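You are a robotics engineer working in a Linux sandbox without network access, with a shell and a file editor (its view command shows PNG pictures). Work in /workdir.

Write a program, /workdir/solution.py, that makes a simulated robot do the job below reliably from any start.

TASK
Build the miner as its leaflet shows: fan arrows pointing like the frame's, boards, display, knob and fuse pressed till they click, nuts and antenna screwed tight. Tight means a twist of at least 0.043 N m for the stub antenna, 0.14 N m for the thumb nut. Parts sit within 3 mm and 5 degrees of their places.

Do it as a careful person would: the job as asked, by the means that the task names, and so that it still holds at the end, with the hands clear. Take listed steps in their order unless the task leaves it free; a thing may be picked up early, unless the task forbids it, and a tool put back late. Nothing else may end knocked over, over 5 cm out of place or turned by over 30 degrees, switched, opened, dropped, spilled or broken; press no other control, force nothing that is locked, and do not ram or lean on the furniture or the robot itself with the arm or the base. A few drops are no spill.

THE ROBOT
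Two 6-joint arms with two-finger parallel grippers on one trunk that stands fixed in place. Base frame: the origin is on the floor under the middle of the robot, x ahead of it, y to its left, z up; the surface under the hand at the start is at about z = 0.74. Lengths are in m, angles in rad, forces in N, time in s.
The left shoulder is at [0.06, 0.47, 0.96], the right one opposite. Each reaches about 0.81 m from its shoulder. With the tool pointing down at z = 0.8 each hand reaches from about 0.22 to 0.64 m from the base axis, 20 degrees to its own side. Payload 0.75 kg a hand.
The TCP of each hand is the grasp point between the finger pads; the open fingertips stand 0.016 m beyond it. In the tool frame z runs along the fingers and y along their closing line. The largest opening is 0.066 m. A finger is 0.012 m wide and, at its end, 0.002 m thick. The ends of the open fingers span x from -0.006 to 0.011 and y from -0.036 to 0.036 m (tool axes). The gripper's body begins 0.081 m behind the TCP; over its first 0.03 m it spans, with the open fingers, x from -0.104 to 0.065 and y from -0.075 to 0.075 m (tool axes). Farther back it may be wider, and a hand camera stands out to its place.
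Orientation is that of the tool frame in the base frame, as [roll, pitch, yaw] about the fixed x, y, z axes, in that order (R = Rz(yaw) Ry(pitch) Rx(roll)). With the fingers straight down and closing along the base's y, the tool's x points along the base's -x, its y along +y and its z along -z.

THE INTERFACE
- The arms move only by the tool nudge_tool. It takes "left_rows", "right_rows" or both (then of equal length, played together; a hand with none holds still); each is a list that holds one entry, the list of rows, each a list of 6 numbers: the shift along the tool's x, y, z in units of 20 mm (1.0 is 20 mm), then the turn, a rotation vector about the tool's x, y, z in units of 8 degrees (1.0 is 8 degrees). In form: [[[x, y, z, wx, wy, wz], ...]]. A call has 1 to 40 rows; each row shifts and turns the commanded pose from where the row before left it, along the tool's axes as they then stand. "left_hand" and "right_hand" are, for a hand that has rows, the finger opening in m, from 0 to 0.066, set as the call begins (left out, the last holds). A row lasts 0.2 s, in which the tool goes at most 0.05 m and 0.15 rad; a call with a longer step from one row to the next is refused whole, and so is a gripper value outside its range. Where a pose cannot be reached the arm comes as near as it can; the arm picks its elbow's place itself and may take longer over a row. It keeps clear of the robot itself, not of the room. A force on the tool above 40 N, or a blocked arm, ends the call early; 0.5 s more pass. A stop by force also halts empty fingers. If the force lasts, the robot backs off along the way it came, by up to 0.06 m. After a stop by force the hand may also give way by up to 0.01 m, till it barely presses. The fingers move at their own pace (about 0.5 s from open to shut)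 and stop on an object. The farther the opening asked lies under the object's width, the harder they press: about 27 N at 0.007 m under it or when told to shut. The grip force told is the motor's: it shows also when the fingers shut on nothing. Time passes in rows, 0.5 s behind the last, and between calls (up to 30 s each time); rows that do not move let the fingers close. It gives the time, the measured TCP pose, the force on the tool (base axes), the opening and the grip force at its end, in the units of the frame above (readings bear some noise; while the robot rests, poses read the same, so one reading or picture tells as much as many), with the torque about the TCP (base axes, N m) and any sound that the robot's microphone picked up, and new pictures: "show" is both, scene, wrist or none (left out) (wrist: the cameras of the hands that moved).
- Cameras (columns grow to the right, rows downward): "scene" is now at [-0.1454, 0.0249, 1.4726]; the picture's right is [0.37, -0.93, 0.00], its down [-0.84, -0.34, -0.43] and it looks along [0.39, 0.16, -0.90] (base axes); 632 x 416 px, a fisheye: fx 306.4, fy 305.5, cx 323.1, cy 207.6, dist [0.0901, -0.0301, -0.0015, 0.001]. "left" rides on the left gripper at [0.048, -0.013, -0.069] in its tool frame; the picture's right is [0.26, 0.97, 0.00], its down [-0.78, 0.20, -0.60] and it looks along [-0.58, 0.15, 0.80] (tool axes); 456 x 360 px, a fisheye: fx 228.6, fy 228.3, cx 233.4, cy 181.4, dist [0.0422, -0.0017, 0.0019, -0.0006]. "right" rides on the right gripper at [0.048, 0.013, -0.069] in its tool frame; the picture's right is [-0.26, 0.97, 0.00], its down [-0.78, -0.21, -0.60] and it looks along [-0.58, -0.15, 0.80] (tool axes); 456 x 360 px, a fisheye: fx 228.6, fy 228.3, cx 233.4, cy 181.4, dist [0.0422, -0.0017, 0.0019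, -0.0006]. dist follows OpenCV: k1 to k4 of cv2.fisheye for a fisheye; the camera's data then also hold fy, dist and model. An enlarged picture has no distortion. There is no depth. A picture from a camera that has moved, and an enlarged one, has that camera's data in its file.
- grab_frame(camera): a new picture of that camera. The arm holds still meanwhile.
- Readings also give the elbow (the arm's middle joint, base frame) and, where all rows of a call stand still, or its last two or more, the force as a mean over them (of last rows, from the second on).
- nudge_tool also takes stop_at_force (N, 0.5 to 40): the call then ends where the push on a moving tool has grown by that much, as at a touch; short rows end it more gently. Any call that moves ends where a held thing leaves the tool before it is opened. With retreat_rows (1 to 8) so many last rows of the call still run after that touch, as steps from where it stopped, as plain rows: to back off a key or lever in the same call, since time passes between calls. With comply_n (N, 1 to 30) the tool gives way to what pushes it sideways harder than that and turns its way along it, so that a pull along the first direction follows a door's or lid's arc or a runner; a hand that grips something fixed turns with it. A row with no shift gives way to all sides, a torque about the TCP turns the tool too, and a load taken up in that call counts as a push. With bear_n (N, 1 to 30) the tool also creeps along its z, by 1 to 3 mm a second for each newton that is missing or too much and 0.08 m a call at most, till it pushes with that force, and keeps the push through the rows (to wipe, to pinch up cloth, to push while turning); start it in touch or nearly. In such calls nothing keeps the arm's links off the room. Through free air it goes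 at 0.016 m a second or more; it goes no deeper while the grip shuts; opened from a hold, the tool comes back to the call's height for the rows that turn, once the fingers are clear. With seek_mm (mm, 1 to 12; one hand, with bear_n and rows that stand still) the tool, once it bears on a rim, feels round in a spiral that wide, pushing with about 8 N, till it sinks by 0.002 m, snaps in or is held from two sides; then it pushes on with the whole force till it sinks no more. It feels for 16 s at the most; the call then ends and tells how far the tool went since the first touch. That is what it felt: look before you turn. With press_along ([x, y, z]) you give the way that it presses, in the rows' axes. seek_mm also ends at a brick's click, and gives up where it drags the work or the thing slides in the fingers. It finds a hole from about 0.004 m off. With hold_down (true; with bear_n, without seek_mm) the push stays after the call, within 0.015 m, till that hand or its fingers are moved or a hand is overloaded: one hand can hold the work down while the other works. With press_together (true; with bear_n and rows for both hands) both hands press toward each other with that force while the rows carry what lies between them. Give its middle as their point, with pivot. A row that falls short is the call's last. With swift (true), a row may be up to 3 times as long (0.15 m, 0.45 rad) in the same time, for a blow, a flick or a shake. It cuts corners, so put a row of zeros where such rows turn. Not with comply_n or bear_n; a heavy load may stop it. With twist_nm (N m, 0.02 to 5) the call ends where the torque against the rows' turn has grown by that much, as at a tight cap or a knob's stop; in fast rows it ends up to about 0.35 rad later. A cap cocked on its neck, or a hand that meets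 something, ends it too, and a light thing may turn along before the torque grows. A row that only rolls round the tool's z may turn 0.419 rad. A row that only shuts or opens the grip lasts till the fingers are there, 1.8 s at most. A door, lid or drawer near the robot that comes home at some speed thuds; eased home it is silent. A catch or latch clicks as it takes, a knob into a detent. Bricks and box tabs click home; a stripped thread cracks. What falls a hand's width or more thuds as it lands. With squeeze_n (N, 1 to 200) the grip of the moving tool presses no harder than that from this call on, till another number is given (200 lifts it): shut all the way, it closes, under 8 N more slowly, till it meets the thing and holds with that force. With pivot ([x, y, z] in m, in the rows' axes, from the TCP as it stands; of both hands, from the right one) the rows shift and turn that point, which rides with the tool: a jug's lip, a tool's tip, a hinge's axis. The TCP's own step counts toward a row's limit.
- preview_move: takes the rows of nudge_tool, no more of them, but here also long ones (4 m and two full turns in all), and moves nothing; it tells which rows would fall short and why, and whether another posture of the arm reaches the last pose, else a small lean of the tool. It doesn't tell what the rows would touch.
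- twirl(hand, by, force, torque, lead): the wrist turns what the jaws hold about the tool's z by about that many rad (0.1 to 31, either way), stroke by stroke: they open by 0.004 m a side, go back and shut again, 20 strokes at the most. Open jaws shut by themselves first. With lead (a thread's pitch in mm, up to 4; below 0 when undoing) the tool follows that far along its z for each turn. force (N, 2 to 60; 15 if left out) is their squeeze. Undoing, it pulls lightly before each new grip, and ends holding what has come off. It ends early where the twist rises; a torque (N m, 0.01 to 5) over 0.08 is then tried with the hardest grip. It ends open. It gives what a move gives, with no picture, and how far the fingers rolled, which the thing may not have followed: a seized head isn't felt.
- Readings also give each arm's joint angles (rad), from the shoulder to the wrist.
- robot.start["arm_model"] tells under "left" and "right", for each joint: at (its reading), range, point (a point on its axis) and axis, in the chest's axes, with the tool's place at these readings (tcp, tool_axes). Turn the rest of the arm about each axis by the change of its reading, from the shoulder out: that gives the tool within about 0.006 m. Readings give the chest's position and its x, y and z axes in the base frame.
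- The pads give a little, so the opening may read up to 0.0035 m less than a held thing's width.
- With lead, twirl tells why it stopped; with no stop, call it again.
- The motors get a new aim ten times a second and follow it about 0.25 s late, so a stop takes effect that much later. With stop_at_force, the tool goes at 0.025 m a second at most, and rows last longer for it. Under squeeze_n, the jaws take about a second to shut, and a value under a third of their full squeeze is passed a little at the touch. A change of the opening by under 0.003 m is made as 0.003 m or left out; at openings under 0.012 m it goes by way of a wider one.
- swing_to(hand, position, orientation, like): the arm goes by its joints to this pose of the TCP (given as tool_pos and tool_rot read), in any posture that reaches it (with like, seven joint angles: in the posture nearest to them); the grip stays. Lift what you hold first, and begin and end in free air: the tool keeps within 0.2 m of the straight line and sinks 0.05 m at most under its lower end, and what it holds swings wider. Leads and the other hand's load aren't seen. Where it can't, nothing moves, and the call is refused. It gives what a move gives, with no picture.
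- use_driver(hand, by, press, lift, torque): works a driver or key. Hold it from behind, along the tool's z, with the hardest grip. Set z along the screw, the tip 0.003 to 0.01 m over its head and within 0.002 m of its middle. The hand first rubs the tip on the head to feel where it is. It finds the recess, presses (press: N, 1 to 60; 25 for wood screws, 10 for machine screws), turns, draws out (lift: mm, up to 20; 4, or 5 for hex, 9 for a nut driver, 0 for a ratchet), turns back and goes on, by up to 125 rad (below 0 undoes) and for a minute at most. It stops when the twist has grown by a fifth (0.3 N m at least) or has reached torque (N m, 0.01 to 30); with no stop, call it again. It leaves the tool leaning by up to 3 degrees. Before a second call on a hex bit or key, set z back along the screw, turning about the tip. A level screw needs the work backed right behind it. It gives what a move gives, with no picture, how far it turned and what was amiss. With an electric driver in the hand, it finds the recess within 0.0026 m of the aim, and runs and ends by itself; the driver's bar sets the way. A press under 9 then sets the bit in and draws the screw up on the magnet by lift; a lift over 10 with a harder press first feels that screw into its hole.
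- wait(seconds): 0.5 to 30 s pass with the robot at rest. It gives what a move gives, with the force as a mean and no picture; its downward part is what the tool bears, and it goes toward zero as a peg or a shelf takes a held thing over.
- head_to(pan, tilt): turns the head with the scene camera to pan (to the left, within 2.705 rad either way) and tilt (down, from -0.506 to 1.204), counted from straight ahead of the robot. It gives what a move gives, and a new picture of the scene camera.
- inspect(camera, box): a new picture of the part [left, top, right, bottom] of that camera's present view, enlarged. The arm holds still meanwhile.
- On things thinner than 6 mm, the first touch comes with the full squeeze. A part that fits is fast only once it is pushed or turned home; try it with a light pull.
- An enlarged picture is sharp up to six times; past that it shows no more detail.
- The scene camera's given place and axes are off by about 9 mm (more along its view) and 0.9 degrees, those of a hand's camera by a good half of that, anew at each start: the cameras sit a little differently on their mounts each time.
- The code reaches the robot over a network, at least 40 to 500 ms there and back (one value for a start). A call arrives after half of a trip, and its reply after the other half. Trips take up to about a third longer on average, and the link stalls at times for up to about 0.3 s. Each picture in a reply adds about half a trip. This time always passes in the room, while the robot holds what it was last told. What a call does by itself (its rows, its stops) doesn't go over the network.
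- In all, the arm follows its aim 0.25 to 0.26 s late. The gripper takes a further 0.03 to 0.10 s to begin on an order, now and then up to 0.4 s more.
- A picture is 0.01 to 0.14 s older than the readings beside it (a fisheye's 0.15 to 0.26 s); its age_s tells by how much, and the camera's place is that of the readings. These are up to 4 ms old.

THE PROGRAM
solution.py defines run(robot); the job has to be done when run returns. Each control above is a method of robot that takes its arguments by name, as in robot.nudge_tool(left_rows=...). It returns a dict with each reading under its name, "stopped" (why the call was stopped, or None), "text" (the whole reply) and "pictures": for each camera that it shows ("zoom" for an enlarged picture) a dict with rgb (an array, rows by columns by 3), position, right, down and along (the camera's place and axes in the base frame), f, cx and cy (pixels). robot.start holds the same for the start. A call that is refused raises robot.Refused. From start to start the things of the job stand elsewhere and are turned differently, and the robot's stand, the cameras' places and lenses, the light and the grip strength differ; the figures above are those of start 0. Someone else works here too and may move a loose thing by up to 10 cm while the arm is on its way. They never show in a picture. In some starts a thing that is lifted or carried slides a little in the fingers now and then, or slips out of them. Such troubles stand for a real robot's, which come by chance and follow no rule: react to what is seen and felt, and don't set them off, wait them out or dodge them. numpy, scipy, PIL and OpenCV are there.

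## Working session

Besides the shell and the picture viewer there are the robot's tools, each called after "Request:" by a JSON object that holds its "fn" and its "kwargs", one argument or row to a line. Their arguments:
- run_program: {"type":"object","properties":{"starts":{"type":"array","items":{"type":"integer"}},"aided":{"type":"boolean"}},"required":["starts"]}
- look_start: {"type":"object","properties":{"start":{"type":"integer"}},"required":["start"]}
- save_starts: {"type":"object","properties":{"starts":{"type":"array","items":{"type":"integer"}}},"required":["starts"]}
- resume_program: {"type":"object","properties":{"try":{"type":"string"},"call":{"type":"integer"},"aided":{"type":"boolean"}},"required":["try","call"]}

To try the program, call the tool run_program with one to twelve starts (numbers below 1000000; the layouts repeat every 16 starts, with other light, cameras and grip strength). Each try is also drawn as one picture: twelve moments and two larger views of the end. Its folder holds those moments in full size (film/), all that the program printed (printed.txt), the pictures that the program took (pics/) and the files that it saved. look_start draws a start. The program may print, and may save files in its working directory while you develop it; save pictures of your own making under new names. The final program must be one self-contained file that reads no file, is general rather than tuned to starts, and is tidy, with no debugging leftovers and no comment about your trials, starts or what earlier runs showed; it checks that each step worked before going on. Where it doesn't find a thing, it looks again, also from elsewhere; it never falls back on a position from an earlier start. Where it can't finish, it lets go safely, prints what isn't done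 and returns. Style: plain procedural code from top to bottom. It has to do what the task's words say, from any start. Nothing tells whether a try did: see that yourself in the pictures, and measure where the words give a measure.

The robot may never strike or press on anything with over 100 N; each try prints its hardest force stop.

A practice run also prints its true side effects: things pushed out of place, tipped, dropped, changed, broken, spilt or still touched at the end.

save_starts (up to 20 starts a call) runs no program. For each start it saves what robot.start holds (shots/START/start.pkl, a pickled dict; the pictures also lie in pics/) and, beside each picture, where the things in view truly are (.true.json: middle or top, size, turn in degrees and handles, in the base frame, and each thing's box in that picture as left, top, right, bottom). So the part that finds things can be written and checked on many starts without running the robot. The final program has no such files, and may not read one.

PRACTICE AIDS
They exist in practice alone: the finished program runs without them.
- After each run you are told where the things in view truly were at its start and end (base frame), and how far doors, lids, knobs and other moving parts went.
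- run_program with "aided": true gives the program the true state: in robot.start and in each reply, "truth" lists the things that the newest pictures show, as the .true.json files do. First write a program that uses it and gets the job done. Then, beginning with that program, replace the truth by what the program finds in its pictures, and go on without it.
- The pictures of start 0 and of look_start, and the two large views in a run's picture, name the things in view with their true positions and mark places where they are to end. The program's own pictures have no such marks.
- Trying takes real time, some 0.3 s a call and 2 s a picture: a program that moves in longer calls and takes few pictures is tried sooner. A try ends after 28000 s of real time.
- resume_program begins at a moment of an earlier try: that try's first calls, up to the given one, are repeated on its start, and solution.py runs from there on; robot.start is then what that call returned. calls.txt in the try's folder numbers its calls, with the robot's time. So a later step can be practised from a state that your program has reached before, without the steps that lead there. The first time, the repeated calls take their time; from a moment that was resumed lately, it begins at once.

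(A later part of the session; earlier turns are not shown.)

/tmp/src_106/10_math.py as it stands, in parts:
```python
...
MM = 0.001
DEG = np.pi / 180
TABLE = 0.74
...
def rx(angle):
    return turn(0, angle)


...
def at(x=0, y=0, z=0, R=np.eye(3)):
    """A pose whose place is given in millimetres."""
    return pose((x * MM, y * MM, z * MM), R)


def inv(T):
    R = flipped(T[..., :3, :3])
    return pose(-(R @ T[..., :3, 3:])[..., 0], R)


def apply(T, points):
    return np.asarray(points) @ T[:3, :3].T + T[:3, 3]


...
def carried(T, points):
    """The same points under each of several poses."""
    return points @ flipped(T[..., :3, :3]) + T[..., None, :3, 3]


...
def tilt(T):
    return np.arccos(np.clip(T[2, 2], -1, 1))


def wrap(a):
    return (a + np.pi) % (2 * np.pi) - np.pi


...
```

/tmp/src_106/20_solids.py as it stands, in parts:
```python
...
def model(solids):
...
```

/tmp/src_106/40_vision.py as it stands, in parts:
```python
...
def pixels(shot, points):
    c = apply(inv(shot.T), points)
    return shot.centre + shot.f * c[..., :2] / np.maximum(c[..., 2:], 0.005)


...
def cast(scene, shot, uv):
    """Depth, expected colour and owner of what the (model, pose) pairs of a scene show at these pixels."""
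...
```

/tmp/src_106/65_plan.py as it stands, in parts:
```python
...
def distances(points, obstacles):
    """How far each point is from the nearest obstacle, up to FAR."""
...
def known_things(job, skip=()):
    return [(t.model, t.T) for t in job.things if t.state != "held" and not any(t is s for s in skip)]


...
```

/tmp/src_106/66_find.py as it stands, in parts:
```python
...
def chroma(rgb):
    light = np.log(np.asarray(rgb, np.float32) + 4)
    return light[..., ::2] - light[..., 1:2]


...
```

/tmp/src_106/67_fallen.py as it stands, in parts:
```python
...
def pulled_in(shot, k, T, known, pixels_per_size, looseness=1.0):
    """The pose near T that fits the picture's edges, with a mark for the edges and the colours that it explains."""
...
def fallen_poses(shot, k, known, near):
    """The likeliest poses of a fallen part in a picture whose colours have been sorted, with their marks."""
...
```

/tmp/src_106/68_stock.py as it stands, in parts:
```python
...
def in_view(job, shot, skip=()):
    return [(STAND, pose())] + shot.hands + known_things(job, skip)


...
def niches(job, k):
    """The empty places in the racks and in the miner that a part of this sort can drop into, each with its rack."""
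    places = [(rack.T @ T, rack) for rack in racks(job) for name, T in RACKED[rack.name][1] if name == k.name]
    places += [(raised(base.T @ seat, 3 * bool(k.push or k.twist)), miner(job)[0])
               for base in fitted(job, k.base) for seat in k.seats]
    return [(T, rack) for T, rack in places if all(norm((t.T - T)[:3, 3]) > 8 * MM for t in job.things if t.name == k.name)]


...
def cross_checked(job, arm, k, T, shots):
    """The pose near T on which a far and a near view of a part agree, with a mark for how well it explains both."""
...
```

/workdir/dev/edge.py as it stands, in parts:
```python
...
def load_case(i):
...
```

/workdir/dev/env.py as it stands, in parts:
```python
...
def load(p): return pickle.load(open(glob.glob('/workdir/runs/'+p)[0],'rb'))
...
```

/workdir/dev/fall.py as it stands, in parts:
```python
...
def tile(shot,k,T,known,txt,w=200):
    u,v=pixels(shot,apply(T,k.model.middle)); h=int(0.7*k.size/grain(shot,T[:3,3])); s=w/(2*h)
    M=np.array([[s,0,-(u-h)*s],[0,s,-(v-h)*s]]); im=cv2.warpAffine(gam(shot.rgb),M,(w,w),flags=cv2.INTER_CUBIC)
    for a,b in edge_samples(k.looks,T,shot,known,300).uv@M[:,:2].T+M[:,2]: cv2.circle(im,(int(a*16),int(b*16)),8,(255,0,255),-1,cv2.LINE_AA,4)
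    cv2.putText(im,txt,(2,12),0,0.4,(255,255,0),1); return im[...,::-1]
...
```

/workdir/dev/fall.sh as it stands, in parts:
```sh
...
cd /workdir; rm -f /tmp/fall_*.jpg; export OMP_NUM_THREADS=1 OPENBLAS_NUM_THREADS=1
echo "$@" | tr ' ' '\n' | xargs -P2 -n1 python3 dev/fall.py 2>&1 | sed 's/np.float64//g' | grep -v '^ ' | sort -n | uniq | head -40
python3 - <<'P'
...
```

```bash
cd /workdir; cat > /tmp/more_cases.txt <<'E'
[('106_start17','p062','side panel','0264_trouble','f064'),('106_start18','p065','side panel','0303_trouble','f066'),
 ('106_start20','p059','side panel','0251_trouble','f060'),('106_start23','p065','side panel','0278_trouble','f066'),
 ('106_start25','p057','side panel','0213_trouble','f058'),('106_start26','p057','side panel','0228_trouble','f059'),
 ('106_start27','p062','side panel','0283_trouble','f063'),('106_start31','p063','side panel','0300_trouble','f064'),
 ('106_start17','p067','side panel','0283_trouble','f068'),('106_start26','p062','side panel','0247_trouble','f067')]
E
grep -n "checkpoint\|INJECT\|FOUND" runs/106_start25/log.txt | cut -c1-90 | tail -12
sed -i "s/'p057','side panel','0213_trouble'/'p057','side panel','0213_trouble'/" /tmp/more_cases.txt
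cat > /tmp/p1.py <<'E'
exec(open('/workdir/dev/edge.py').read().split("if __name__")[0])
for i in map(int,sys.argv[1:]):
    job,arm,shot,close,k,near=load_case(i); rivals=[]
    for s in (shot,close):
        rivals+=[f.T for f in fallen_poses(s,k,in_view(job,s),near) if f.mark>0.08]
    checked=sorted([cross_checked(job,arm,k,T,(shot,close)) for T in rivals+[T for T,_ in niches(job,k)]],key=lambda f:-f.mark)
    print(i,[(round(f.mark,2),round(tilt(f.T)/DEG),(apply(f.T,np.array([0,0,.0735]))/MM).round()) for f in checked[:3]])
    pickle.dump((rivals,[f.T for f in checked]),open(f'/tmp/edge_{i}.pkl','wb'))
E
export OMP_NUM_THREADS=1; (python3 /tmp/p1.py 2 3 4 5 6 & python3 /tmp/p1.py 7 8 9 10 11; wait) 2>&1 | sed 's/np.float64//g'
```

```text
154:[ 474]   FOUND fan guard [425. 348. 786.] up [-0.73  0.48  0.49] snapped False False 0
160:[ 499] checkpoint 0148_trouble call 148
179:[ 624]   FOUND fan guard [425. 349. 785.] up [-0.72  0.48  0.5 ] snapped False False 0
185:[ 637] checkpoint 0165_trouble call 165
194:[ 654] checkpoint 0180_hover call 180
212:[ 667] checkpoint 0200_sidepanel call 200
219:[ 679] INJECT side panel [0.494, 0.314, 0.823] from [0.5  0.33 0.75]
221:[ 679] checkpoint 0213_trouble call 213
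240:[ 739]   FOUND side panel [537. 278. 743.] up [-0.01  1.   -0.02] snapped False False 
243:[ 740] checkpoint 0226_trouble call 226
261:[ 783]   FOUND side panel [537. 277. 743.] up [-0.    1.   -0.02] snapped False False 
264:[ 784] checkpoint 0238_trouble call 238
Traceback (most recent call last):
  File "/tmp/p1.py", line 1, in <module>
    exec(open('/workdir/dev/edge.py').read().split("if __name__")[0])
    ~~~~^^^^^^^^^^^^^^^^^^^^^^^^^^^^^^^^^^^^^^^^^^^^^^^^^^^^^^^^^^^^^
  File "<string>", line 2
    exec(open('/workdir/dev/fall.py').read().split("
                                                   ^
SyntaxError: unterminated string literal (detected at line 2)
Traceback (most recent call last):
  File "/tmp/p1.py", line 1, in <module>
    exec(open('/workdir/dev/edge.py').read().split("if __name__")[0])
    ~~~~^^^^^^^^^^^^^^^^^^^^^^^^^^^^^^^^^^^^^^^^^^^^^^^^^^^^^^^^^^^^^
  File "<string>", line 2
    exec(open('/workdir/dev/fall.py').read().split("
                                                   ^
SyntaxError: unterminated string literal (detected at line 2)
```

```bash
cd /workdir; sed -i 's/split("if __name__")\[0\])$/split("\\nif __name__")[0])/' /tmp/p1.py; export OMP_NUM_THREADS=1; (python3 /tmp/p1.py 2 3 4 5 6 & python3 /tmp/p1.py 7 8 9 10 11; wait) 2>&1 | sed 's/np.float64//g'
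```

```text
2 [((0.26), 120, array([528., 149., 774.])), ((0.21), 118, array([534., 177., 774.])), ((0.21), 117, array([532., 174., 776.]))]
3 [((0.31), 78, array([392., 189., 772.])), ((0.31), 78, array([392., 188., 772.])), ((0.3), 81, array([392., 190., 773.]))]
4 [((0.33), 90, array([477., 294., 764.])), ((0.14), 100, array([465., 300., 787.])), ((0.13), 52, array([447., 276., 806.]))]
5 [((0.34), 93, array([517., 104., 742.])), ((0.32), 96, array([517., 104., 742.])), ((0.25), 117, array([517., 104., 742.]))]
6 [((0.32), 91, array([572., 275., 742.])), ((0.29), 94, array([572., 276., 745.])), ((0.17), 126, array([572., 277., 742.]))]
7 [((0.29), 121, array([520., 236., 788.])), ((0.26), 112, array([520., 218., 786.])), ((0.18), 113, array([535., 192., 762.]))]
8 [((0.31), 90, array([437., 150., 763.])), ((0.31), 98, array([438., 150., 763.])), ((0.28), 102, array([438., 150., 764.]))]
9 [((0.3), 10, array([523., 141., 825.])), ((0.29), 10, array([522., 144., 827.])), ((0.27), 11, array([522., 143., 826.]))]
10 [((0.22), 80, array([509., 171., 776.])), ((0.22), 77, array([508., 169., 769.])), ((0.22), 76, array([508., 169., 773.]))]
11 [((0.22), 125, array([524., 239., 781.])), ((0.1), 68, array([510., 190., 796.])), ((0.06), 117, array([537., 166., 739.]))]
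```

```bash
cd /workdir; cat > /tmp/new.py <<'E'
STRIP = at(z=73.5)
def tint_step(shot, T, known):
    """How much greener a picture is just inside the outline of a panel's glass than just outside."""
    t = np.linspace(0, 1, 24)
    rims = [[np.r_[np.c_[np.full(24, -60 - d), 0 * t, 66 * t], np.c_[np.full(24, 60 + d), 0 * t, 66 * t],
                  np.c_[110 * t - 55, 0 * t, np.full(24, -d)]] * MM for d in ds] for ds in ((-2, -4), (2, 4))]
    points = apply(T, np.array(rims))
    uv = pixels(shot, points).reshape(-1, 2)
    depth = cast(known, shot, uv)[0]
    seen = ((depth > apply(inv(shot.T), points.reshape(-1, 3))[:, 2] - 5 * MM) & (uv > 0).all(1) & (uv < shot.size).all(1)).reshape(4, -1).all(0)
    colour = chroma(cv2.remap(shot.balanced, uv.reshape(4, -1, 2).astype(np.float32), None, cv2.INTER_LINEAR))
    step = colour[2:].mean(0) - colour[:2].mean(0)
    return step, seen
E
cat > /tmp/p2.py <<'E'
exec(open('/workdir/dev/edge.py').read().split("\nif __name__")[0])
exec(open('/tmp/new.py').read())
rows=[]
for i in map(int,sys.argv[1:]):
    job,arm,shot,close,k,near=load_case(i); T=pickle.load(open(f'/tmp/edge_{i}.pkl','rb'))[1][0]
    A=np.arange(0,360,4)*DEG; sc=[]; Ts=[]
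    for s in (shot,close):
        known=in_view(job,s); Tv=pulled_in(s,k,T,known,(45,90,180),0.3).T; Ts.append(Tv)
        out=[tint_step(s,Tv@STRIP@at(R=rx(a))@inv(STRIP),known) for a in A]
        sc.append([np.mean(np.clip(st@(1,-0.3),-.06,.06)*se) for st,se in out])
        if i in (4,5): print('  step',np.median(out[0][0],0)*100, out[0][0].std(0)*100,out[0][1].mean())
    sc=np.array(sc)*100
    P=T@STRIP@at(R=rx(A))@inv(STRIP); low=carried(P,k.dots)[...,2].min(1)-TABLE; room=distances(carried(P,k.dots),known_things(job)).min(1)
    tot=sc.sum(0)-10*(low<-6*MM); o=np.argsort(-tot); b=o[0]; sec=[j for j in o if abs(wrap(A[j]-A[b]))>0.4][0]
    print(i,'angle',round(wrap(A[b])/DEG),sc[:,b],'second',round(wrap(A[sec])/DEG),sc[:,sec],'at0',sc[:,0],'mid',(apply(P[b],k.model.middle)/MM).round(),'low',round(low[b]/MM),'room',round(room[b]/MM))
    rows.append(np.hstack([tile(s,k,Tv@STRIP@at(R=rx(A[b]))@inv(STRIP),in_view(job,s),str(i),260) for s,Tv in zip((shot,close),Ts)]))
rows+=[rows[0]*0]*(-len(rows)%3)
cv2.imwrite('dev/m.jpg',np.vstack([np.hstack(rows[i:i+3]) for i in range(0,len(rows),3)]))
E
python3 /tmp/p2.py 2 3 4 5 6 7 8 9 10 11
```

```text
Traceback (most recent call last):
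  File "/tmp/p2.py", line 8, in <module>
    known=in_view(job,s); Tv=pulled_in(s,k,T,known,(45,90,180),0.3).T; Ts.append(Tv)
                             ~~~~~~~~~^^^^^^^^^^^^^^^^^^^^^^^^^^^^^
  File "<string>", line 1632, in pulled_in
  File "<string>", line 1555, in explained
  File "<string>", line 1538, in backdrop_at
AttributeError: 'types.SimpleNamespace' object has no attribute 'robot'
```

View /workdir/dev/m.jpg

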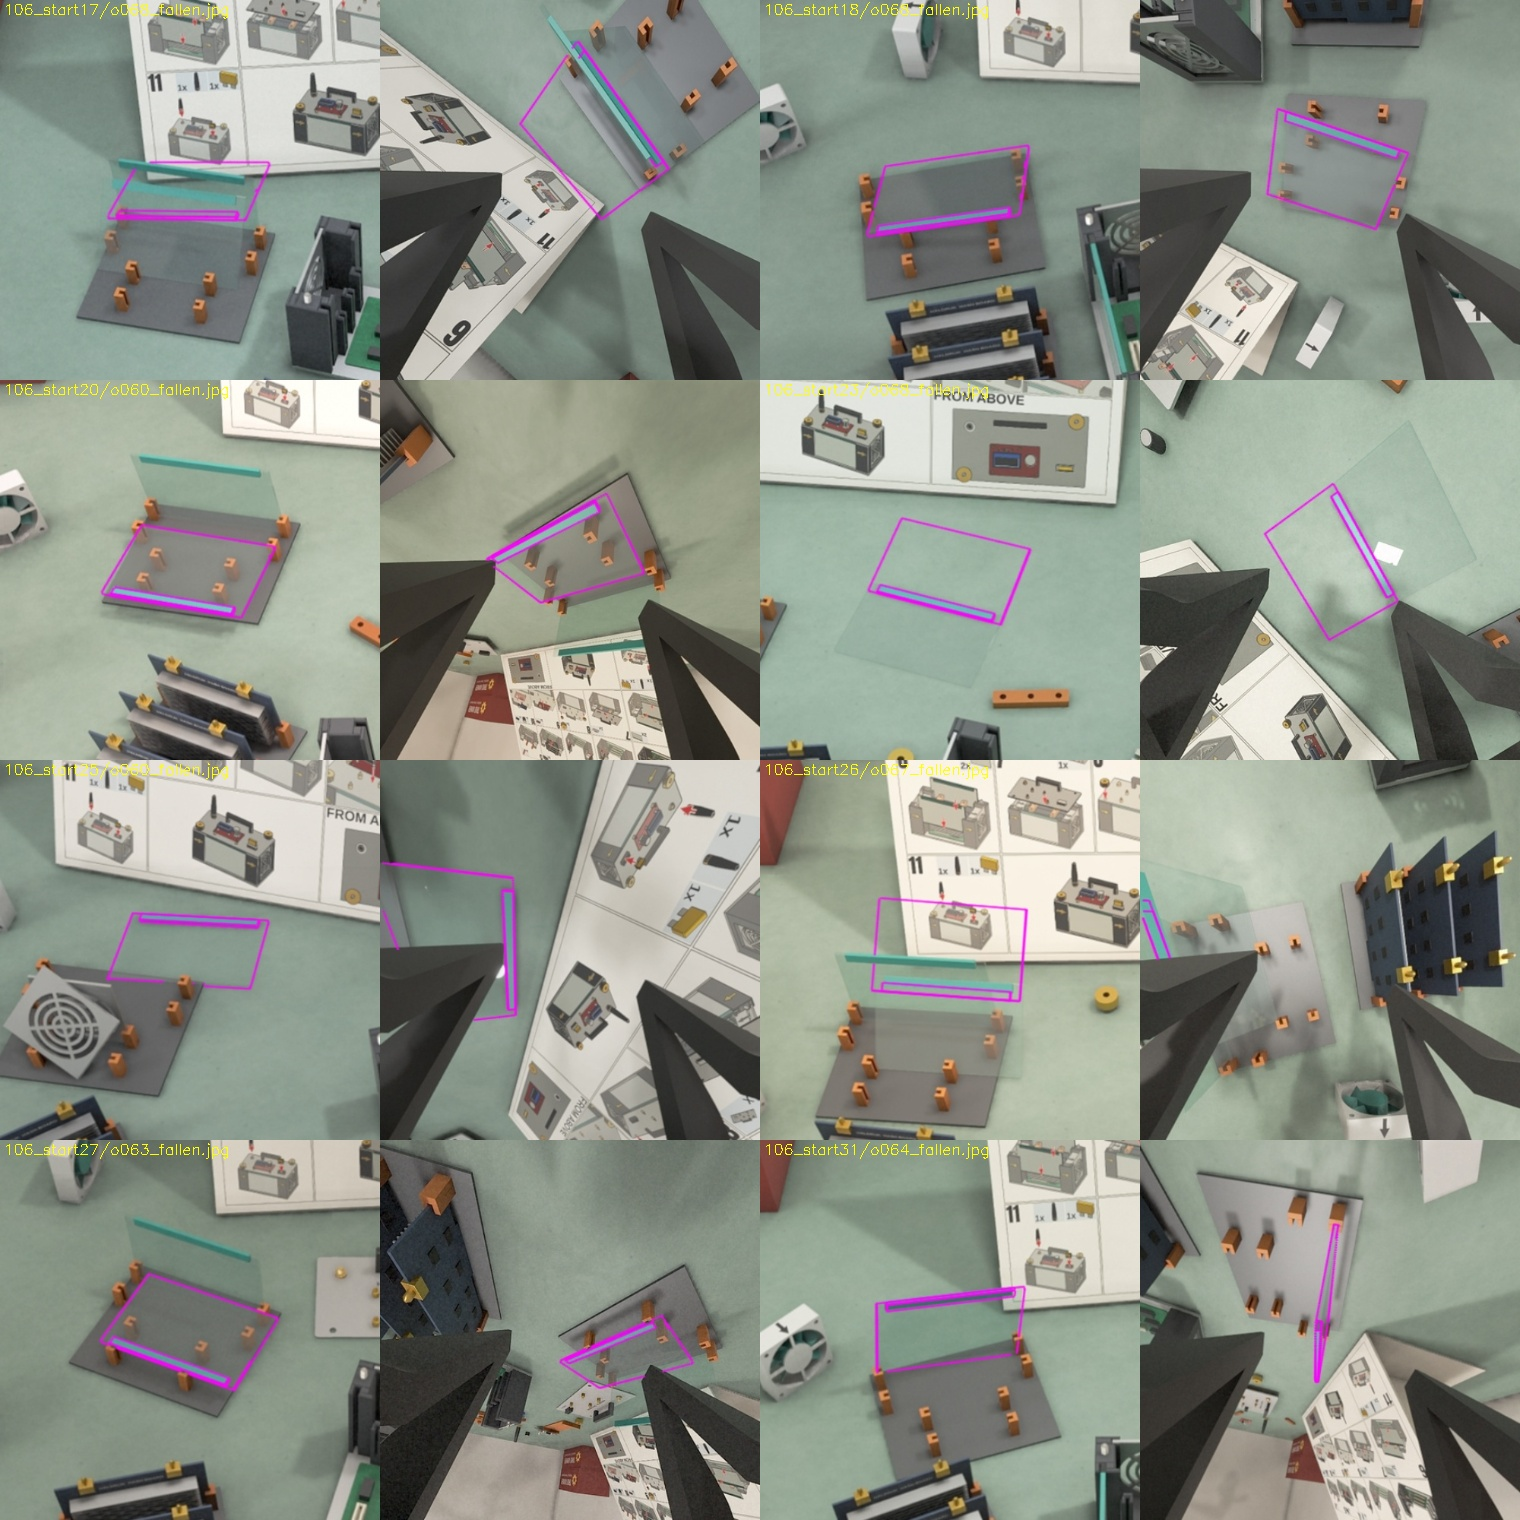

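```bash
cd /workdir && wc -l src/*.py && diff -r src /tmp/src_106 && echo same
```

```text
   144 src/10_math.py
    99 src/20_solids.py
   147 src/30_models.py
   207 src/40_vision.py
    79 src/50_kin.py
    79 src/52_kinds.py
   206 src/55_motion.py
   115 src/60_sight.py
    55 src/62_locate.py
   177 src/65_plan.py
   204 src/66_find.py
   157 src/67_fallen.py
   303 src/68_stock.py
    79 src/70_start.py
   422 src/72_choose.py
   569 src/75_handle.py
   182 src/80_job.py
  3224 total
same
```

```bash
cd /workdir && cat src/67_fallen.py src/68_stock.py
```

```text
# ---------------------------------------------------------------- finding a part that has fallen, however it lies

FAINT = ("fan guard",)  # Its colour hardly differs from that of its rack.


@lru_cache(None)
def orientations(turns):
    """The ways to lie, a sixteenth of a circle apart, of a thing that looks the same after each of so many even turns."""
    step = np.pi / 8
    ups = [ry(slope) @ rz(a) for slope in np.arange(9) * step
           for a in np.linspace(0, 2 * np.pi / turns, max(1, 4 * round(4 * np.sin(slope)) // turns), endpoint=False)]
    return np.array([rz(yaw) @ up for up in ups for yaw in np.arange(16) * step])


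def lattice(low, high, step):
    return np.mgrid[low[1]:high[1]:step, low[0]:high[0]:step][::-1].transpose(1, 2, 0)


def resemblance(seen, expected):
    """How well colours in a balanced picture go with those of models, which are purer and know no shadows."""
    hue = 0.75 * chroma(expected) + 0.25 * chroma(MAT)
    off = norm(chroma(seen) - hue) / (0.06 + 0.25 * norm(hue - chroma(PALETTE["grey"])))
    light = np.log((seen.mean(-1) + 4) / (np.mean(expected, -1) + 4)) + 0.15
    return np.float32(1 / (1 + (off ** 2 + (light / 0.6) ** 2) ** 2 / 4))


def backdrop_at(shot, uv, known, place=None):
    """The colours at some pixels, how well the known things explain them, and whether they can tell about a thing at `place`."""
    depth, colour, _ = cast(known, shot, uv.reshape(-1, 2))
    u, v = np.moveaxis(np.clip(uv, 0, shot.size - 1).astype(int), -1, 0)
    telling = (uv >= 0).all(-1) & (uv < shot.size).all(-1) & ~shot.backdrop[v, u] & ~shot.robot[v, u]
    if place is not None:
        telling &= depth.reshape(u.shape) > apply(inv(shot.T), place)[2] - 15 * MM
    seen, colour = shot.balanced[v, u], colour.reshape(*u.shape, 3)
    return Record(seen=seen, known=np.maximum(resemblance(seen, colour), resemblance(seen, 0.5 * colour)), telling=telling)


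def gain(ground, colour):
    return (resemblance(ground.seen, colour) - ground.known) * ground.telling


def explained(shot, k, T, known):
    """How much of a picture a part at the pose T explains, as a share of its size squared."""
    uv = pixel_grid(shot, k.looks, T, 1500).astype(float)
    _, colour, owner = cast([(k.looks, T), *known], shot, uv)
    if not np.any(owner == 0):
        return 0.0
    share = gain(backdrop_at(shot, uv[owner == 0], known), colour[owner == 0]).sum() / len(uv)
    return share * np.prod(np.ptp(uv, axis=0)) * (grain(shot, T[:3, 3]) / k.size) ** 2


def odd_spots(shot, k, known, near):
    """The pixels about which most is unexplained that may be this part. Those count more that show the place `near`."""
    step = min(k.size / 12, 3)
    uv = lattice((0, 0), shot.size, step / shot.grain)
    ground, places = backdrop_at(shot, uv, known), on_level(shot, uv.reshape(-1, 2), TABLE).reshape(*uv.shape[:2], 3)
    odd = np.max([gain(ground, 0.75 * colour) for colour in np.unique([s.colour for s in k.looks.solids], axis=0)], axis=0)
    odd = cv2.morphologyEx(odd.clip(0), cv2.MORPH_OPEN, np.ones((2, 2)))
    odd *= (places[..., 0] > 0.15) & (places[..., 0] < 0.8) & (np.abs(places[..., 1]) < 0.66)
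    density = cv2.GaussianBlur(odd, (0, 0), k.size / step / 6)
    peaks = (density >= cv2.dilate(density, np.ones((int(k.size / step / 2) | 1,) * 2))) & (density > 0.04)
    worth = density[peaks] / (1 + (norm(places[peaks][:, :2] - near[:2]) / 0.15) ** 2)
    return uv[peaks][np.argsort(-worth)[:min(3, np.sum(worth > 0.3 * worth.max(initial=0)))]]


def lying_at(shot, k, uv, R, known):
    """The pose, turned by R, in which a part seen at a pixel just touches the table or the known things."""
    lowest = ((k.dots - k.model.middle) @ R[2]).min()
    middles = on_level(shot, np.tile(uv, (33, 1)), TABLE - lowest + np.arange(0, 130, 4) * MM)
    T = pose(middles, R) @ pose(-k.model.middle)
    return T[np.argmax(distances(carried(T, k.dots[::len(k.dots) // 60 + 1]), known).min(1) > -k.size * MM / 20)]


def colour_matches(shot, k, uv, known, turns, across, reach):
    """How well a part's colours explain the picture in each of the turns, at the best pixel within `reach` steps of `uv`.

    The part's size is `across` steps."""
    place = on_level(shot, uv, TABLE + k.size * MM / 5)[0]
    step, half = k.size / across / grain(shot, place), across // 2 + 1.5
    ground = backdrop_at(shot, lattice(uv - (half + reach) * step, uv + (half + reach + 0.5) * step, step), known, place)
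    own, gains, matches = lattice(uv - half * step, uv + (half + 0.5) * step, step), {}, []
    for R in turns:
        _, colour, owner = cast([(k.looks, pose(place, R) @ pose(-k.model.middle))], shot, own.reshape(-1, 2))
        code, score = np.where(owner == 0, np.c_[1.5 * np.log(colour.sum(1)), 6 * chroma(colour)].round() @ (1e4, 100, 1), 0), 0
        for n, first, count in zip(*np.unique(code, return_index=True, return_counts=True)):
            if n > 0:
                gains[n] = gains[n] if n in gains else gain(ground, colour[first])
                patch = np.float32(code == n).reshape(own.shape[:2])
                score = score + cv2.filter2D(gains[n], -1, patch, anchor=(0, 0))[:2 * reach + 1, :2 * reach + 1]
        best = np.unravel_index(np.argmax(score), (2 * reach + 1,) * 2)
        matches.append(Record(score=np.max(score), uv=uv + step * (np.array(best[::-1]) - reach), R=R))
    return sorted(matches, key=lambda m: -m.score)


def rough_poses(shot, k, known, near):
    """The poses in which a part's colours explain the picture best."""
    matches = [m for uv in odd_spots(shot, k, known, near)
               for m in colour_matches(shot, k, uv, known, orientations(len(k.turns)), 28, 10)]
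    matches, ways = sorted(matches, key=lambda m: -m.score)[:30], np.r_[np.zeros((1, 3)), np.eye(3), -np.eye(3)]
    for angle, count in ((11, 30), (8, 24), (5, 18)):
        finer = [colour_matches(shot, k, m.uv, known, [exp_rot(way * angle * DEG) @ m.R for way in ways], 44, 3)[0]
                 for m in matches[:count]]
        matches[:count] = sorted(finer, key=lambda m: -m.score)
    return [lying_at(shot, k, m.uv, m.R, known) for m in matches]


def outline_poses(shot, k, known, near):
    """The poses about the place `near` in which a part's edges fit the picture best."""
    place, found = np.array([*near[:2], TABLE + 35 * MM]), []
    small = coarse(shot, place, k.size / 40)
    reach = min(int(70 / grain(small, place)), 40)
    for start in pose(place, orientations(len(k.turns))) @ pose(-k.model.middle):
        weight = np.sqrt(edge_samples(k.looks, start, small, count=100).extent)
        found += [((score - 0.15) * weight, T) for score, T in slide(k.looks, start, small, reach, keep=2)]
    return [lying_at(shot, k, pixels(shot, apply(T, k.model.middle)), T[:3, :3], known)
            for _, T in sorted(found, key=lambda f: -f[0])[:40]]


def pulled_in(shot, k, T, known, pixels_per_size, looseness=1.0):
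    """The pose near T that fits the picture's edges, with a mark for the edges and the colours that it explains."""
    doubt = spread(k.size / 15, 8) * looseness ** 2
    for count in pixels_per_size:
        found = snap(k.looks, T, coarse(shot, T[:3, 3], k.size / count), T, doubt, 4, known, count=250)
        T = found.T
    colours = max(explained(shot, k, T, known), 0.02 * (k.name in FAINT))
    found.mark = max(found.score - 0.2, 0) * np.sqrt(found.extent / MM / k.size * colours)
    return found


def apart(k, A, B):
    """How far a part at one pose is from looking as it does at another."""
    corners = apply(A, k.model.outline)
    return norm(carried(B @ k.turns, k.model.outline) - corners).max(1).min()


def leaders(k, found, count):
    """The best of the found poses, without those that are nearly the same as a better one."""
    best = []
    for f in sorted(found, key=lambda f: -f.mark):
        if len(best) < count and all(apart(k, f.T, b.T) > k.size * MM / 10 for b in best):
            best.append(f)
    return best


def fallen_poses(shot, k, known, near):
    """The likeliest poses of a fallen part in a picture whose colours have been sorted, with their marks."""
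    shot.robot = cover(shot, known[:3])
    rough = rough_poses(shot, k, known, near) + (outline_poses(shot, k, known, near) if k.name in FAINT else [])
    found = [pulled_in(shot, k, T, known, (25, 35, 45)) for T in rough]
    steps = np.random.default_rng(0).normal(size=(12, 6)) @ np.sqrt(spread(k.size / 40, 8))
    for _ in range(2):
        for f in leaders(k, found, 3):
            nearby = [moved(f.T @ pose(k.model.middle), step) @ pose(-k.model.middle) for step in steps]
            found += [pulled_in(shot, k, T, known, (35, 35, 45)) for T in nearby]
    return leaders(k, [pulled_in(shot, k, f.T, known, (45, 90, 90, 180)) for f in leaders(k, found, 10)], 5)


# ---------------------------------------------------------------- keeping track of what lies where

def new_thing(name, T):
    k = KINDS.get(name)
    return Record(name=name, kind=k, model=(k or LOOKS[name]).model, T=on_table(k, T) if k else T, state="loose",
                  on_frame=pose(), rack=None, place=0, refits=0, tumbled=False)


DECK_TOP = TABLE + 86 * MM


def on_table(k, T, leaning=3 * DEG):
    """The pose in which a thing seen at T rests on the bare table or deck, or T itself if it lies on something else."""
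    for rest, turned, level in product(k.rests + k.falls, k.turns[:2], (TABLE, DECK_TOP)):
        upright = T @ inv(rest @ turned)
        if tilt(upright) < leaning and abs(upright[2, 3] - level) < 4 * MM:
            return pose((*upright[:2, 3], level), rz(heading(upright))) @ rest @ turned
    return T


def on_its_end(thing):
    """Whether a round thing stands on the table on one of its ends, so that it can be taken from any side."""
    return len(thing.kind.turns) > 2 and abs(thing.T[2, 2]) > 0.99 and thing.T[2, 3] < TABLE + 40 * MM


def loose(job, name):
    return [t for t in job.things if t.name == name and t.state == "loose"]


def fitted(job, name):
    return [t for t in job.things if t.name == name and t.state == "fitted"]


def racked(job, rack):
    """The parts that stand in a rack, or in the frame."""
    return [t for t in job.things if t.rack is rack]


def miner(job):
    return [t for frame in fitted(job, "frame") for t in [frame] + racked(job, frame)]


def lacking(job, name):
    """How many things of a sort have not been found."""
    return (LOOKS[name].count if name in LOOKS else len(KINDS[name].seats)) - sum(t.name == name for t in job.things)


def forget(job, thing):
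    """Strikes a thing off the list. One that has tumbled will need a search for a part that may lie anyhow."""
    if any(t is thing for t in job.things):
        job.things, job.last_seen[thing.name] = [t for t in job.things if t is not thing], apply(thing.T, thing.model.middle)
        job.lost += [thing.name] * thing.tumbled


def lose(job, thing):
    thing.tumbled = bool(thing.kind.blocks)
    forget(job, thing)


def in_view(job, shot, skip=()):
    return [(STAND, pose())] + shot.hands + known_things(job, skip)


def check_known(job, shot):
    """Follows the loose things that have shifted a little, and forgets those that have gone."""
    for thing in [t for t in job.things if t.state == "loose" and t.name in LOOKS and not t.rack and not t.tumbled]:
        look, known = LOOKS[thing.name], in_view(job, shot, [thing])
        found = judged(shot, look, slid(shot, look, thing.T, 12, known)[1], known)
        shift = norm(pixels(shot, apply(found.T, look.model.outline)) - pixels(shot, apply(thing.T, look.model.outline))).mean()
        if found.mark > look.enough and shift * shot.grain > 5 and look.sweep > 1:
            thing.T = new_thing(thing.name, found.T).T
        elif found.mark > look.enough and shift * shot.grain > 5:
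            thing.T = pose((*found.T[:2, 3], thing.T[2, 3]), thing.T[:3, :3])
        elif found.mark < 0.6 * look.enough and likeness(shot, look.model, thing.T, known)[1] > 0.6:
            log('  gone', thing.name, found.mark)  #D
            forget(job, thing)


def move_group(group, T):
    """Takes over a new pose of the first of some things that stand together on the table."""
    change = pose((*T[:2, 3], 0), rz(heading(T) - heading(group[0].T))) @ pose((*-group[0].T[:2, 3], 0))
    for thing in group:
        thing.T = change @ thing.T


def check_group(job, shot, group):
    """Follows things that stand together, as the miner's or a rack's do, if they have been pushed elsewhere."""
    origin, known = group[0].T, in_view(job, shot, group)
    whole = model([s for t in group for s in placed(t.model, inv(origin) @ t.T)])
    look = looks_of("", whole, "", 0, 0, (0, 0, 0), 120, enough=0.42)
    found = judged(shot, look, slid(shot, look, origin, 12, known)[1], known)
    if found.mark < look.enough:
        found = max(found, best_pose(shot, look, pixels(shot, origin[:3, 3]), known), key=lambda f: f.mark)
    log('  group', group[0].name, mmdeg(gap(origin, found.T)), found.mark)  #D
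    if found.mark > 0.3 and norm(apply(found.T, look.model.outline) - apply(origin, look.model.outline)).max() > 6 * MM:
        move_group(group, found.T)
        job.doubt = 10


def racks(job):
    return [t for t in job.things if t.state == "fixed"]


def niches(job, k):
    """The empty places in the racks and in the miner that a part of this sort can drop into, each with its rack."""
    places = [(rack.T @ T, rack) for rack in racks(job) for name, T in RACKED[rack.name][1] if name == k.name]
    places += [(raised(base.T @ seat, 3 * bool(k.push or k.twist)), miner(job)[0])
               for base in fitted(job, k.base) for seat in k.seats]
    return [(T, rack) for T, rack in places if all(norm((t.T - T)[:3, 3]) > 8 * MM for t in job.things if t.name == k.name)]


def check_niches(job, shot, k):
    for T, rack in niches(job, k):
        found = fit(k.model, T, spread(2, 1.5), shot, 5, in_view(job, shot))
        log('   niche', k.name, mmdeg(gap(T, found.T)), round(found.score, 2), found.count)  #D
        if lacking(job, k.name) and found.score > 0.45 and found.count > 60 and norm((found.T - T)[:3, 3]) < 6 * MM:
            job.things.append(new_thing(k.name, T))
            job.things[-1].rack = rack


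def add_missing(job, shot):
    """Adds the things that a picture shows standing as they should, except for those that are known to have fallen."""
    for k in KINDS.values():
        if not k.rests and lacking(job, k.name) and k.name not in job.lost:
            check_niches(job, shot, k)
    for name, look in LOOKS.items():
        if not lacking(job, name) or name in job.lost:
            continue
        for T in search(shot, look, in_view(job, shot), lacking(job, name)):
            job.things.append(new_thing(name, T))
            if name in RACKED:
                unpack(job, job.things[-1])


def unpack(job, rack):
    """Takes a rack apart into itself and the parts that stand in it."""
    rack.model, parts = RACKED[rack.name]
    rack.T, rack.state = pose((*rack.T[:2, 3], TABLE), rz(heading(rack.T))), "fixed"
    for name, T in parts:
        job.things.append(new_thing(name, rack.T @ T))
        job.things[-1].rack = rack


def walls(outline, leaflet):
    """Tall boxes behind those sides of an outline that face the robot. The leaflet leans back; stacked cartons may jut out."""
    boxes = []
    for a, b in zip(outline, np.roll(outline, -1, axis=0)):
        length, along = norm(b - a) / MM, unit(b - a)
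        if length > 30 and along[1] < -0.6:
            boxes.append((model([box(WHITE, 0, length, 0 if leaflet else -8, 120, 0, 280)]),
                          pose((*a, TABLE), rz(np.arctan2(along[1], along[0])) @ rx(-18 * DEG * leaflet))))
    return boxes


def map_the_rest(job, shot):
    """Puts boxes round whatever else stands on the mat, and notes the places that the picture does not make clear."""
    places = np.moveaxis(np.mgrid[0.2:0.84:0.004, -0.66:0.66:0.004, TABLE:TABLE + 0.5][..., 0], 0, -1)
    uv = pixels(shot, places).astype(np.float32)
    mat, red, hidden = (cv2.remap(mask.astype(np.uint8), uv, None, cv2.INTER_NEAREST)
                        for mask in (shot.shades == 0, shot.shades == SHADES.index("red"), cover(shot, in_view(job, shot))))
    table = cv2.fillConvexPoly(np.zeros_like(mat), cv2.convexHull(cv2.findNonZero(cv2.erode(mat, np.ones((5, 5))))), 1)
    strange = cv2.morphologyEx(table & ~mat & ~hidden & 1, cv2.MORPH_OPEN, np.ones((3, 3)))
    job.scenery, job.strange = [], []
    for contour in cv2.findContours(strange, cv2.RETR_EXTERNAL, cv2.CHAIN_APPROX_SIMPLE)[0]:
        points = places[contour[:, 0, 1], contour[:, 0, 0], :2].astype(np.float32)
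        if points[:, 0].max() > 0.78:
            leaflet = cv2.mean(red, cv2.drawContours(np.zeros_like(red), [contour], 0, 1, -1))[0] < 0.1
            job.scenery += walls(cv2.approxPolyDP(cv2.convexHull(points), 0.008, True)[:, 0], leaflet)
        else:
            (x, y), (length, width), angle = cv2.minAreaRect(points / np.float32(MM))
            block = model([box(WHITE, -length / 2, length / 2, -width / 2, width / 2, 0, 12)])
            job.scenery.append((block, at(x, y, TABLE / MM, rz(angle * DEG))))
            job.strange.append((x * MM, y * MM, TABLE))
    blind = raised(pose(places[::5, ::5][(table & hidden)[::5, ::5] > 0]), 8)[:, :3, 3]
    job.blind = blind[(distances(blind, obstacles(job)) > 8 * MM) & (np.abs(blind[:, 0] - 0.5) < 0.25)]


def survey(job):
    """Parks the arms and brings the list of things up to date by the head's camera."""
    park(job)
    shot = sort_colours(panorama(job))
    groups = [[rack] + racked(job, rack) for rack in racks(job)]
    for group in filter(None, groups + [miner(job)]):
        check_group(job, shot, group)
    check_known(job, shot)
    add_missing(job, shot)
    map_the_rest(job, shot)
    log_survey(job, shot)  #D
    while job.lost:
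        if lacking(job, job.lost[0]):
            find_fallen(job, KINDS[job.lost[0]], shot)
            map_the_rest(job, shot)
        del job.lost[0]
    for thing in [t for t in job.things if t.tumbled and t.state == "loose"]:
        thing.kind = with_pinches(job, thing.name, thing.T, [] if on_its_end(thing) else obstacles(job, [thing]))
    job.surveyed = True


def look_around(job, name):
    """Looks with the hands' cameras where the head sees badly, till no thing of this sort is lacking."""
    likely = job.strange + [apply(T, KINDS[name].model.middle) for T, _ in (niches(job, KINDS[name]) if name in KINDS else ())]
    places = np.array([*np.repeat(np.reshape(likely, (-1, 3)), 20, axis=0), *job.blind])
    while len(places) and lacking(job, name):
        near = norm(places[:, None] - places) < 0.1
        near = near[near.sum(1).argmax()]
        points, places = np.unique(places[near], axis=0), places[~near]
        arm = job.arms[int(points[:, 1].mean() < 0)]
        watch(job, arm, points[::len(points) // 8 + 1], [other(job, arm).q], 70, (0.22, 0.27, 0.33))
        shot = shoot(job, arm.eye, points, 70)
        if shot:
            add_missing(job, sort_colours(shot))
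            log_survey(job, shot)  #D


def shows_arrow(job, eye, fan, T):
    """Whether a camera sees the dark arrow on top of a fan that is taken to be at T; None if it cannot see that side."""
    side = np.moveaxis(np.mgrid[-6:7, -9:10, 60:61], 0, -1)[:, :, 0] * MM
    facing = unit(eye_pose(eye)[:3, 3] - apply(T, side[6, 9])) @ T[:3, 2] > 0.25
    shot = shoot(job, eye, apply(T, FAN.outline)) if facing else None
    if shot is None:
        return None
    known = in_view(job, shot, [fan])
    T = fit(FAN, T, spread(3, 2), shot, 8, known).T
    uv = np.clip(pixels(shot, apply(T, side)), 0, shot.size - 1)
    if (cast([(FAN, T), *known], shot, uv.reshape(-1, 2))[2] != 0).mean() > 0.2:
        return None
    light = shot.rgb[uv[..., 1].astype(int), uv[..., 0].astype(int)].mean((0, 2))
    log('  arrow?', eye.name, T[:3, 2], light.round()); show('arrow', shot, [(FAN, T)])  #D
    return light[6:13].min() < 0.75 * min(light[:3].mean(), light[-3:].mean())


def find_arrow(job, fan):
    """Finds out on which of its four sides a fan that has tumbled has its arrow."""
    arm, unseen = job.arms[int(fan.T[1, 3] < 0)], []
    for T in sorted(fan.T @ FAN_ROLLS, key=lambda T: T[:3, 2] @ (1, 0, -2)):
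        shown = shows_arrow(job, job.head, fan, T)
        if shown is None and T[2, 2] > -0.5:
            watch(job, arm, apply(T, np.array([(0, y, 56) for y in (-8, 0, 8)]) * MM), [other(job, arm).q], 40)
            shown = shows_arrow(job, arm.eye, fan, T)
        if shown:
            unseen = [T]
            break
        unseen += [T] * (shown is None)
    fan.T = (unseen or [fan.T])[-1]


def cross_checked(job, arm, k, T, shots):
    """The pose near T on which a far and a near view of a part agree, with a mark for how well it explains both."""
    for slack in (min(k.size / 4, 12), 4):
        item = sought(k.looks, T, spread(slack / 2, 4), slack)
        locate(job, arm, shots, [item], known_things(job))
        T = item.T
    far, near = (pulled_in(shot, k, T, in_view(job, shot), (45, 90, 180), 0.3) for shot in shots)
    niche = next(((place, rack) for place, rack in niches(job, k) if apart(k, T, place) < 5 * MM), None)
    log('   rival', k.name, (apply(T, k.model.middle) / MM).round(), round(tilt(T) / DEG), np.round([far.mark, far.score, near.mark, near.score], 2), bool(niche))  #D
    sunk = max(TABLE - 2 * MM - apply(T, k.dots)[:, 2].min(), 0) / (4 * MM)
    credit = 0.15 * (bool(niche) or min(far.score, near.score) > 0.75)
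    new = all(apart(k, T, t.T) > k.size * MM / 10 for t in job.things if t.name == k.name)
    return Record(T=T, niche=niche, mark=(far.mark + near.mark + credit) * (new and near.score > 0.4) / (1 + sunk ** 2))


def add_fallen(job, k, found):
    T = found.T @ BAR_OVER if k.name == "bus bar" and found.T[2, 2] < 0 else found.T
    if len(k.turns) > 2:
        T = T @ at(R=rz(np.arctan2(T[2, 1], T[2, 0])))
    thing = new_thing(k.name, on_table(k, T, max(3 * DEG, 3.5 / k.size)))
    thing.T, thing.rack = found.niche or (thing.T, None)
    thing.tumbled = not found.niche
    job.things.append(thing)
    log('  FOUND', k.name, (apply(thing.T, k.model.middle) / MM).round(), 'up', thing.T[2, :3], 'snapped', on_table(k, thing.T) is not thing.T, bool(found.niche), round(found.mark, 2))  #D
    if k.name == "fan" and thing.tumbled:
        find_arrow(job, thing)


def likely_poses(job, k, shot, near):
    """The poses that a picture suggests for a fallen part, which may well have landed as it stood."""
    known = in_view(job, shot)
    upright = search(shot, LOOKS[k.name], known, 1) if k.name in LOOKS else []
    return upright + [f.T for f in fallen_poses(shot, k, known, near) if f.mark > 0.08]


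def find_fallen(job, k, overview):
    """Looks for a fallen part in the head's view, and then with a hand's camera where it seems to be or may be hidden."""
    near, job.searches = job.last_seen.get(k.name, np.array([0.4, 0, TABLE])), job.searches + 1
    rivals = likely_poses(job, k, overview, near)
    places = np.array([*(apply(T, k.model.middle) for T in rivals), (*near[:2], min(near[2], TABLE + 40 * MM)),
                       *sorted([*job.strange, *job.blind], key=lambda place: norm(place - near))])
    for _ in range(6):
        arm = job.arms[int(places[0, 1] < 0)]
        watch(job, arm, places[:1], [other(job, arm).q], (80, 62, 45)[job.searches % 3], (0.2, 0.25, 0.31))
        shot = shoot(job, arm.eye, places[0], 50 + 0.6 * k.size)
        if shot:
            seen = likely_poses(job, k, sort_colours(shot), places[0]) + [T for T, _ in niches(job, k)]
            checked = [cross_checked(job, arm, k, T, (overview, shot)) for T in rivals + seen]
            best = max(checked, key=lambda f: f.mark, default=None)
            log_fallen(job, k, overview, shot, best)  #D
            if best and best.mark > 0.2:
                return add_fallen(job, k, best)
        places = places[norm(places - places[0]) > 50 * MM]
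        if not len(places):
            return
```

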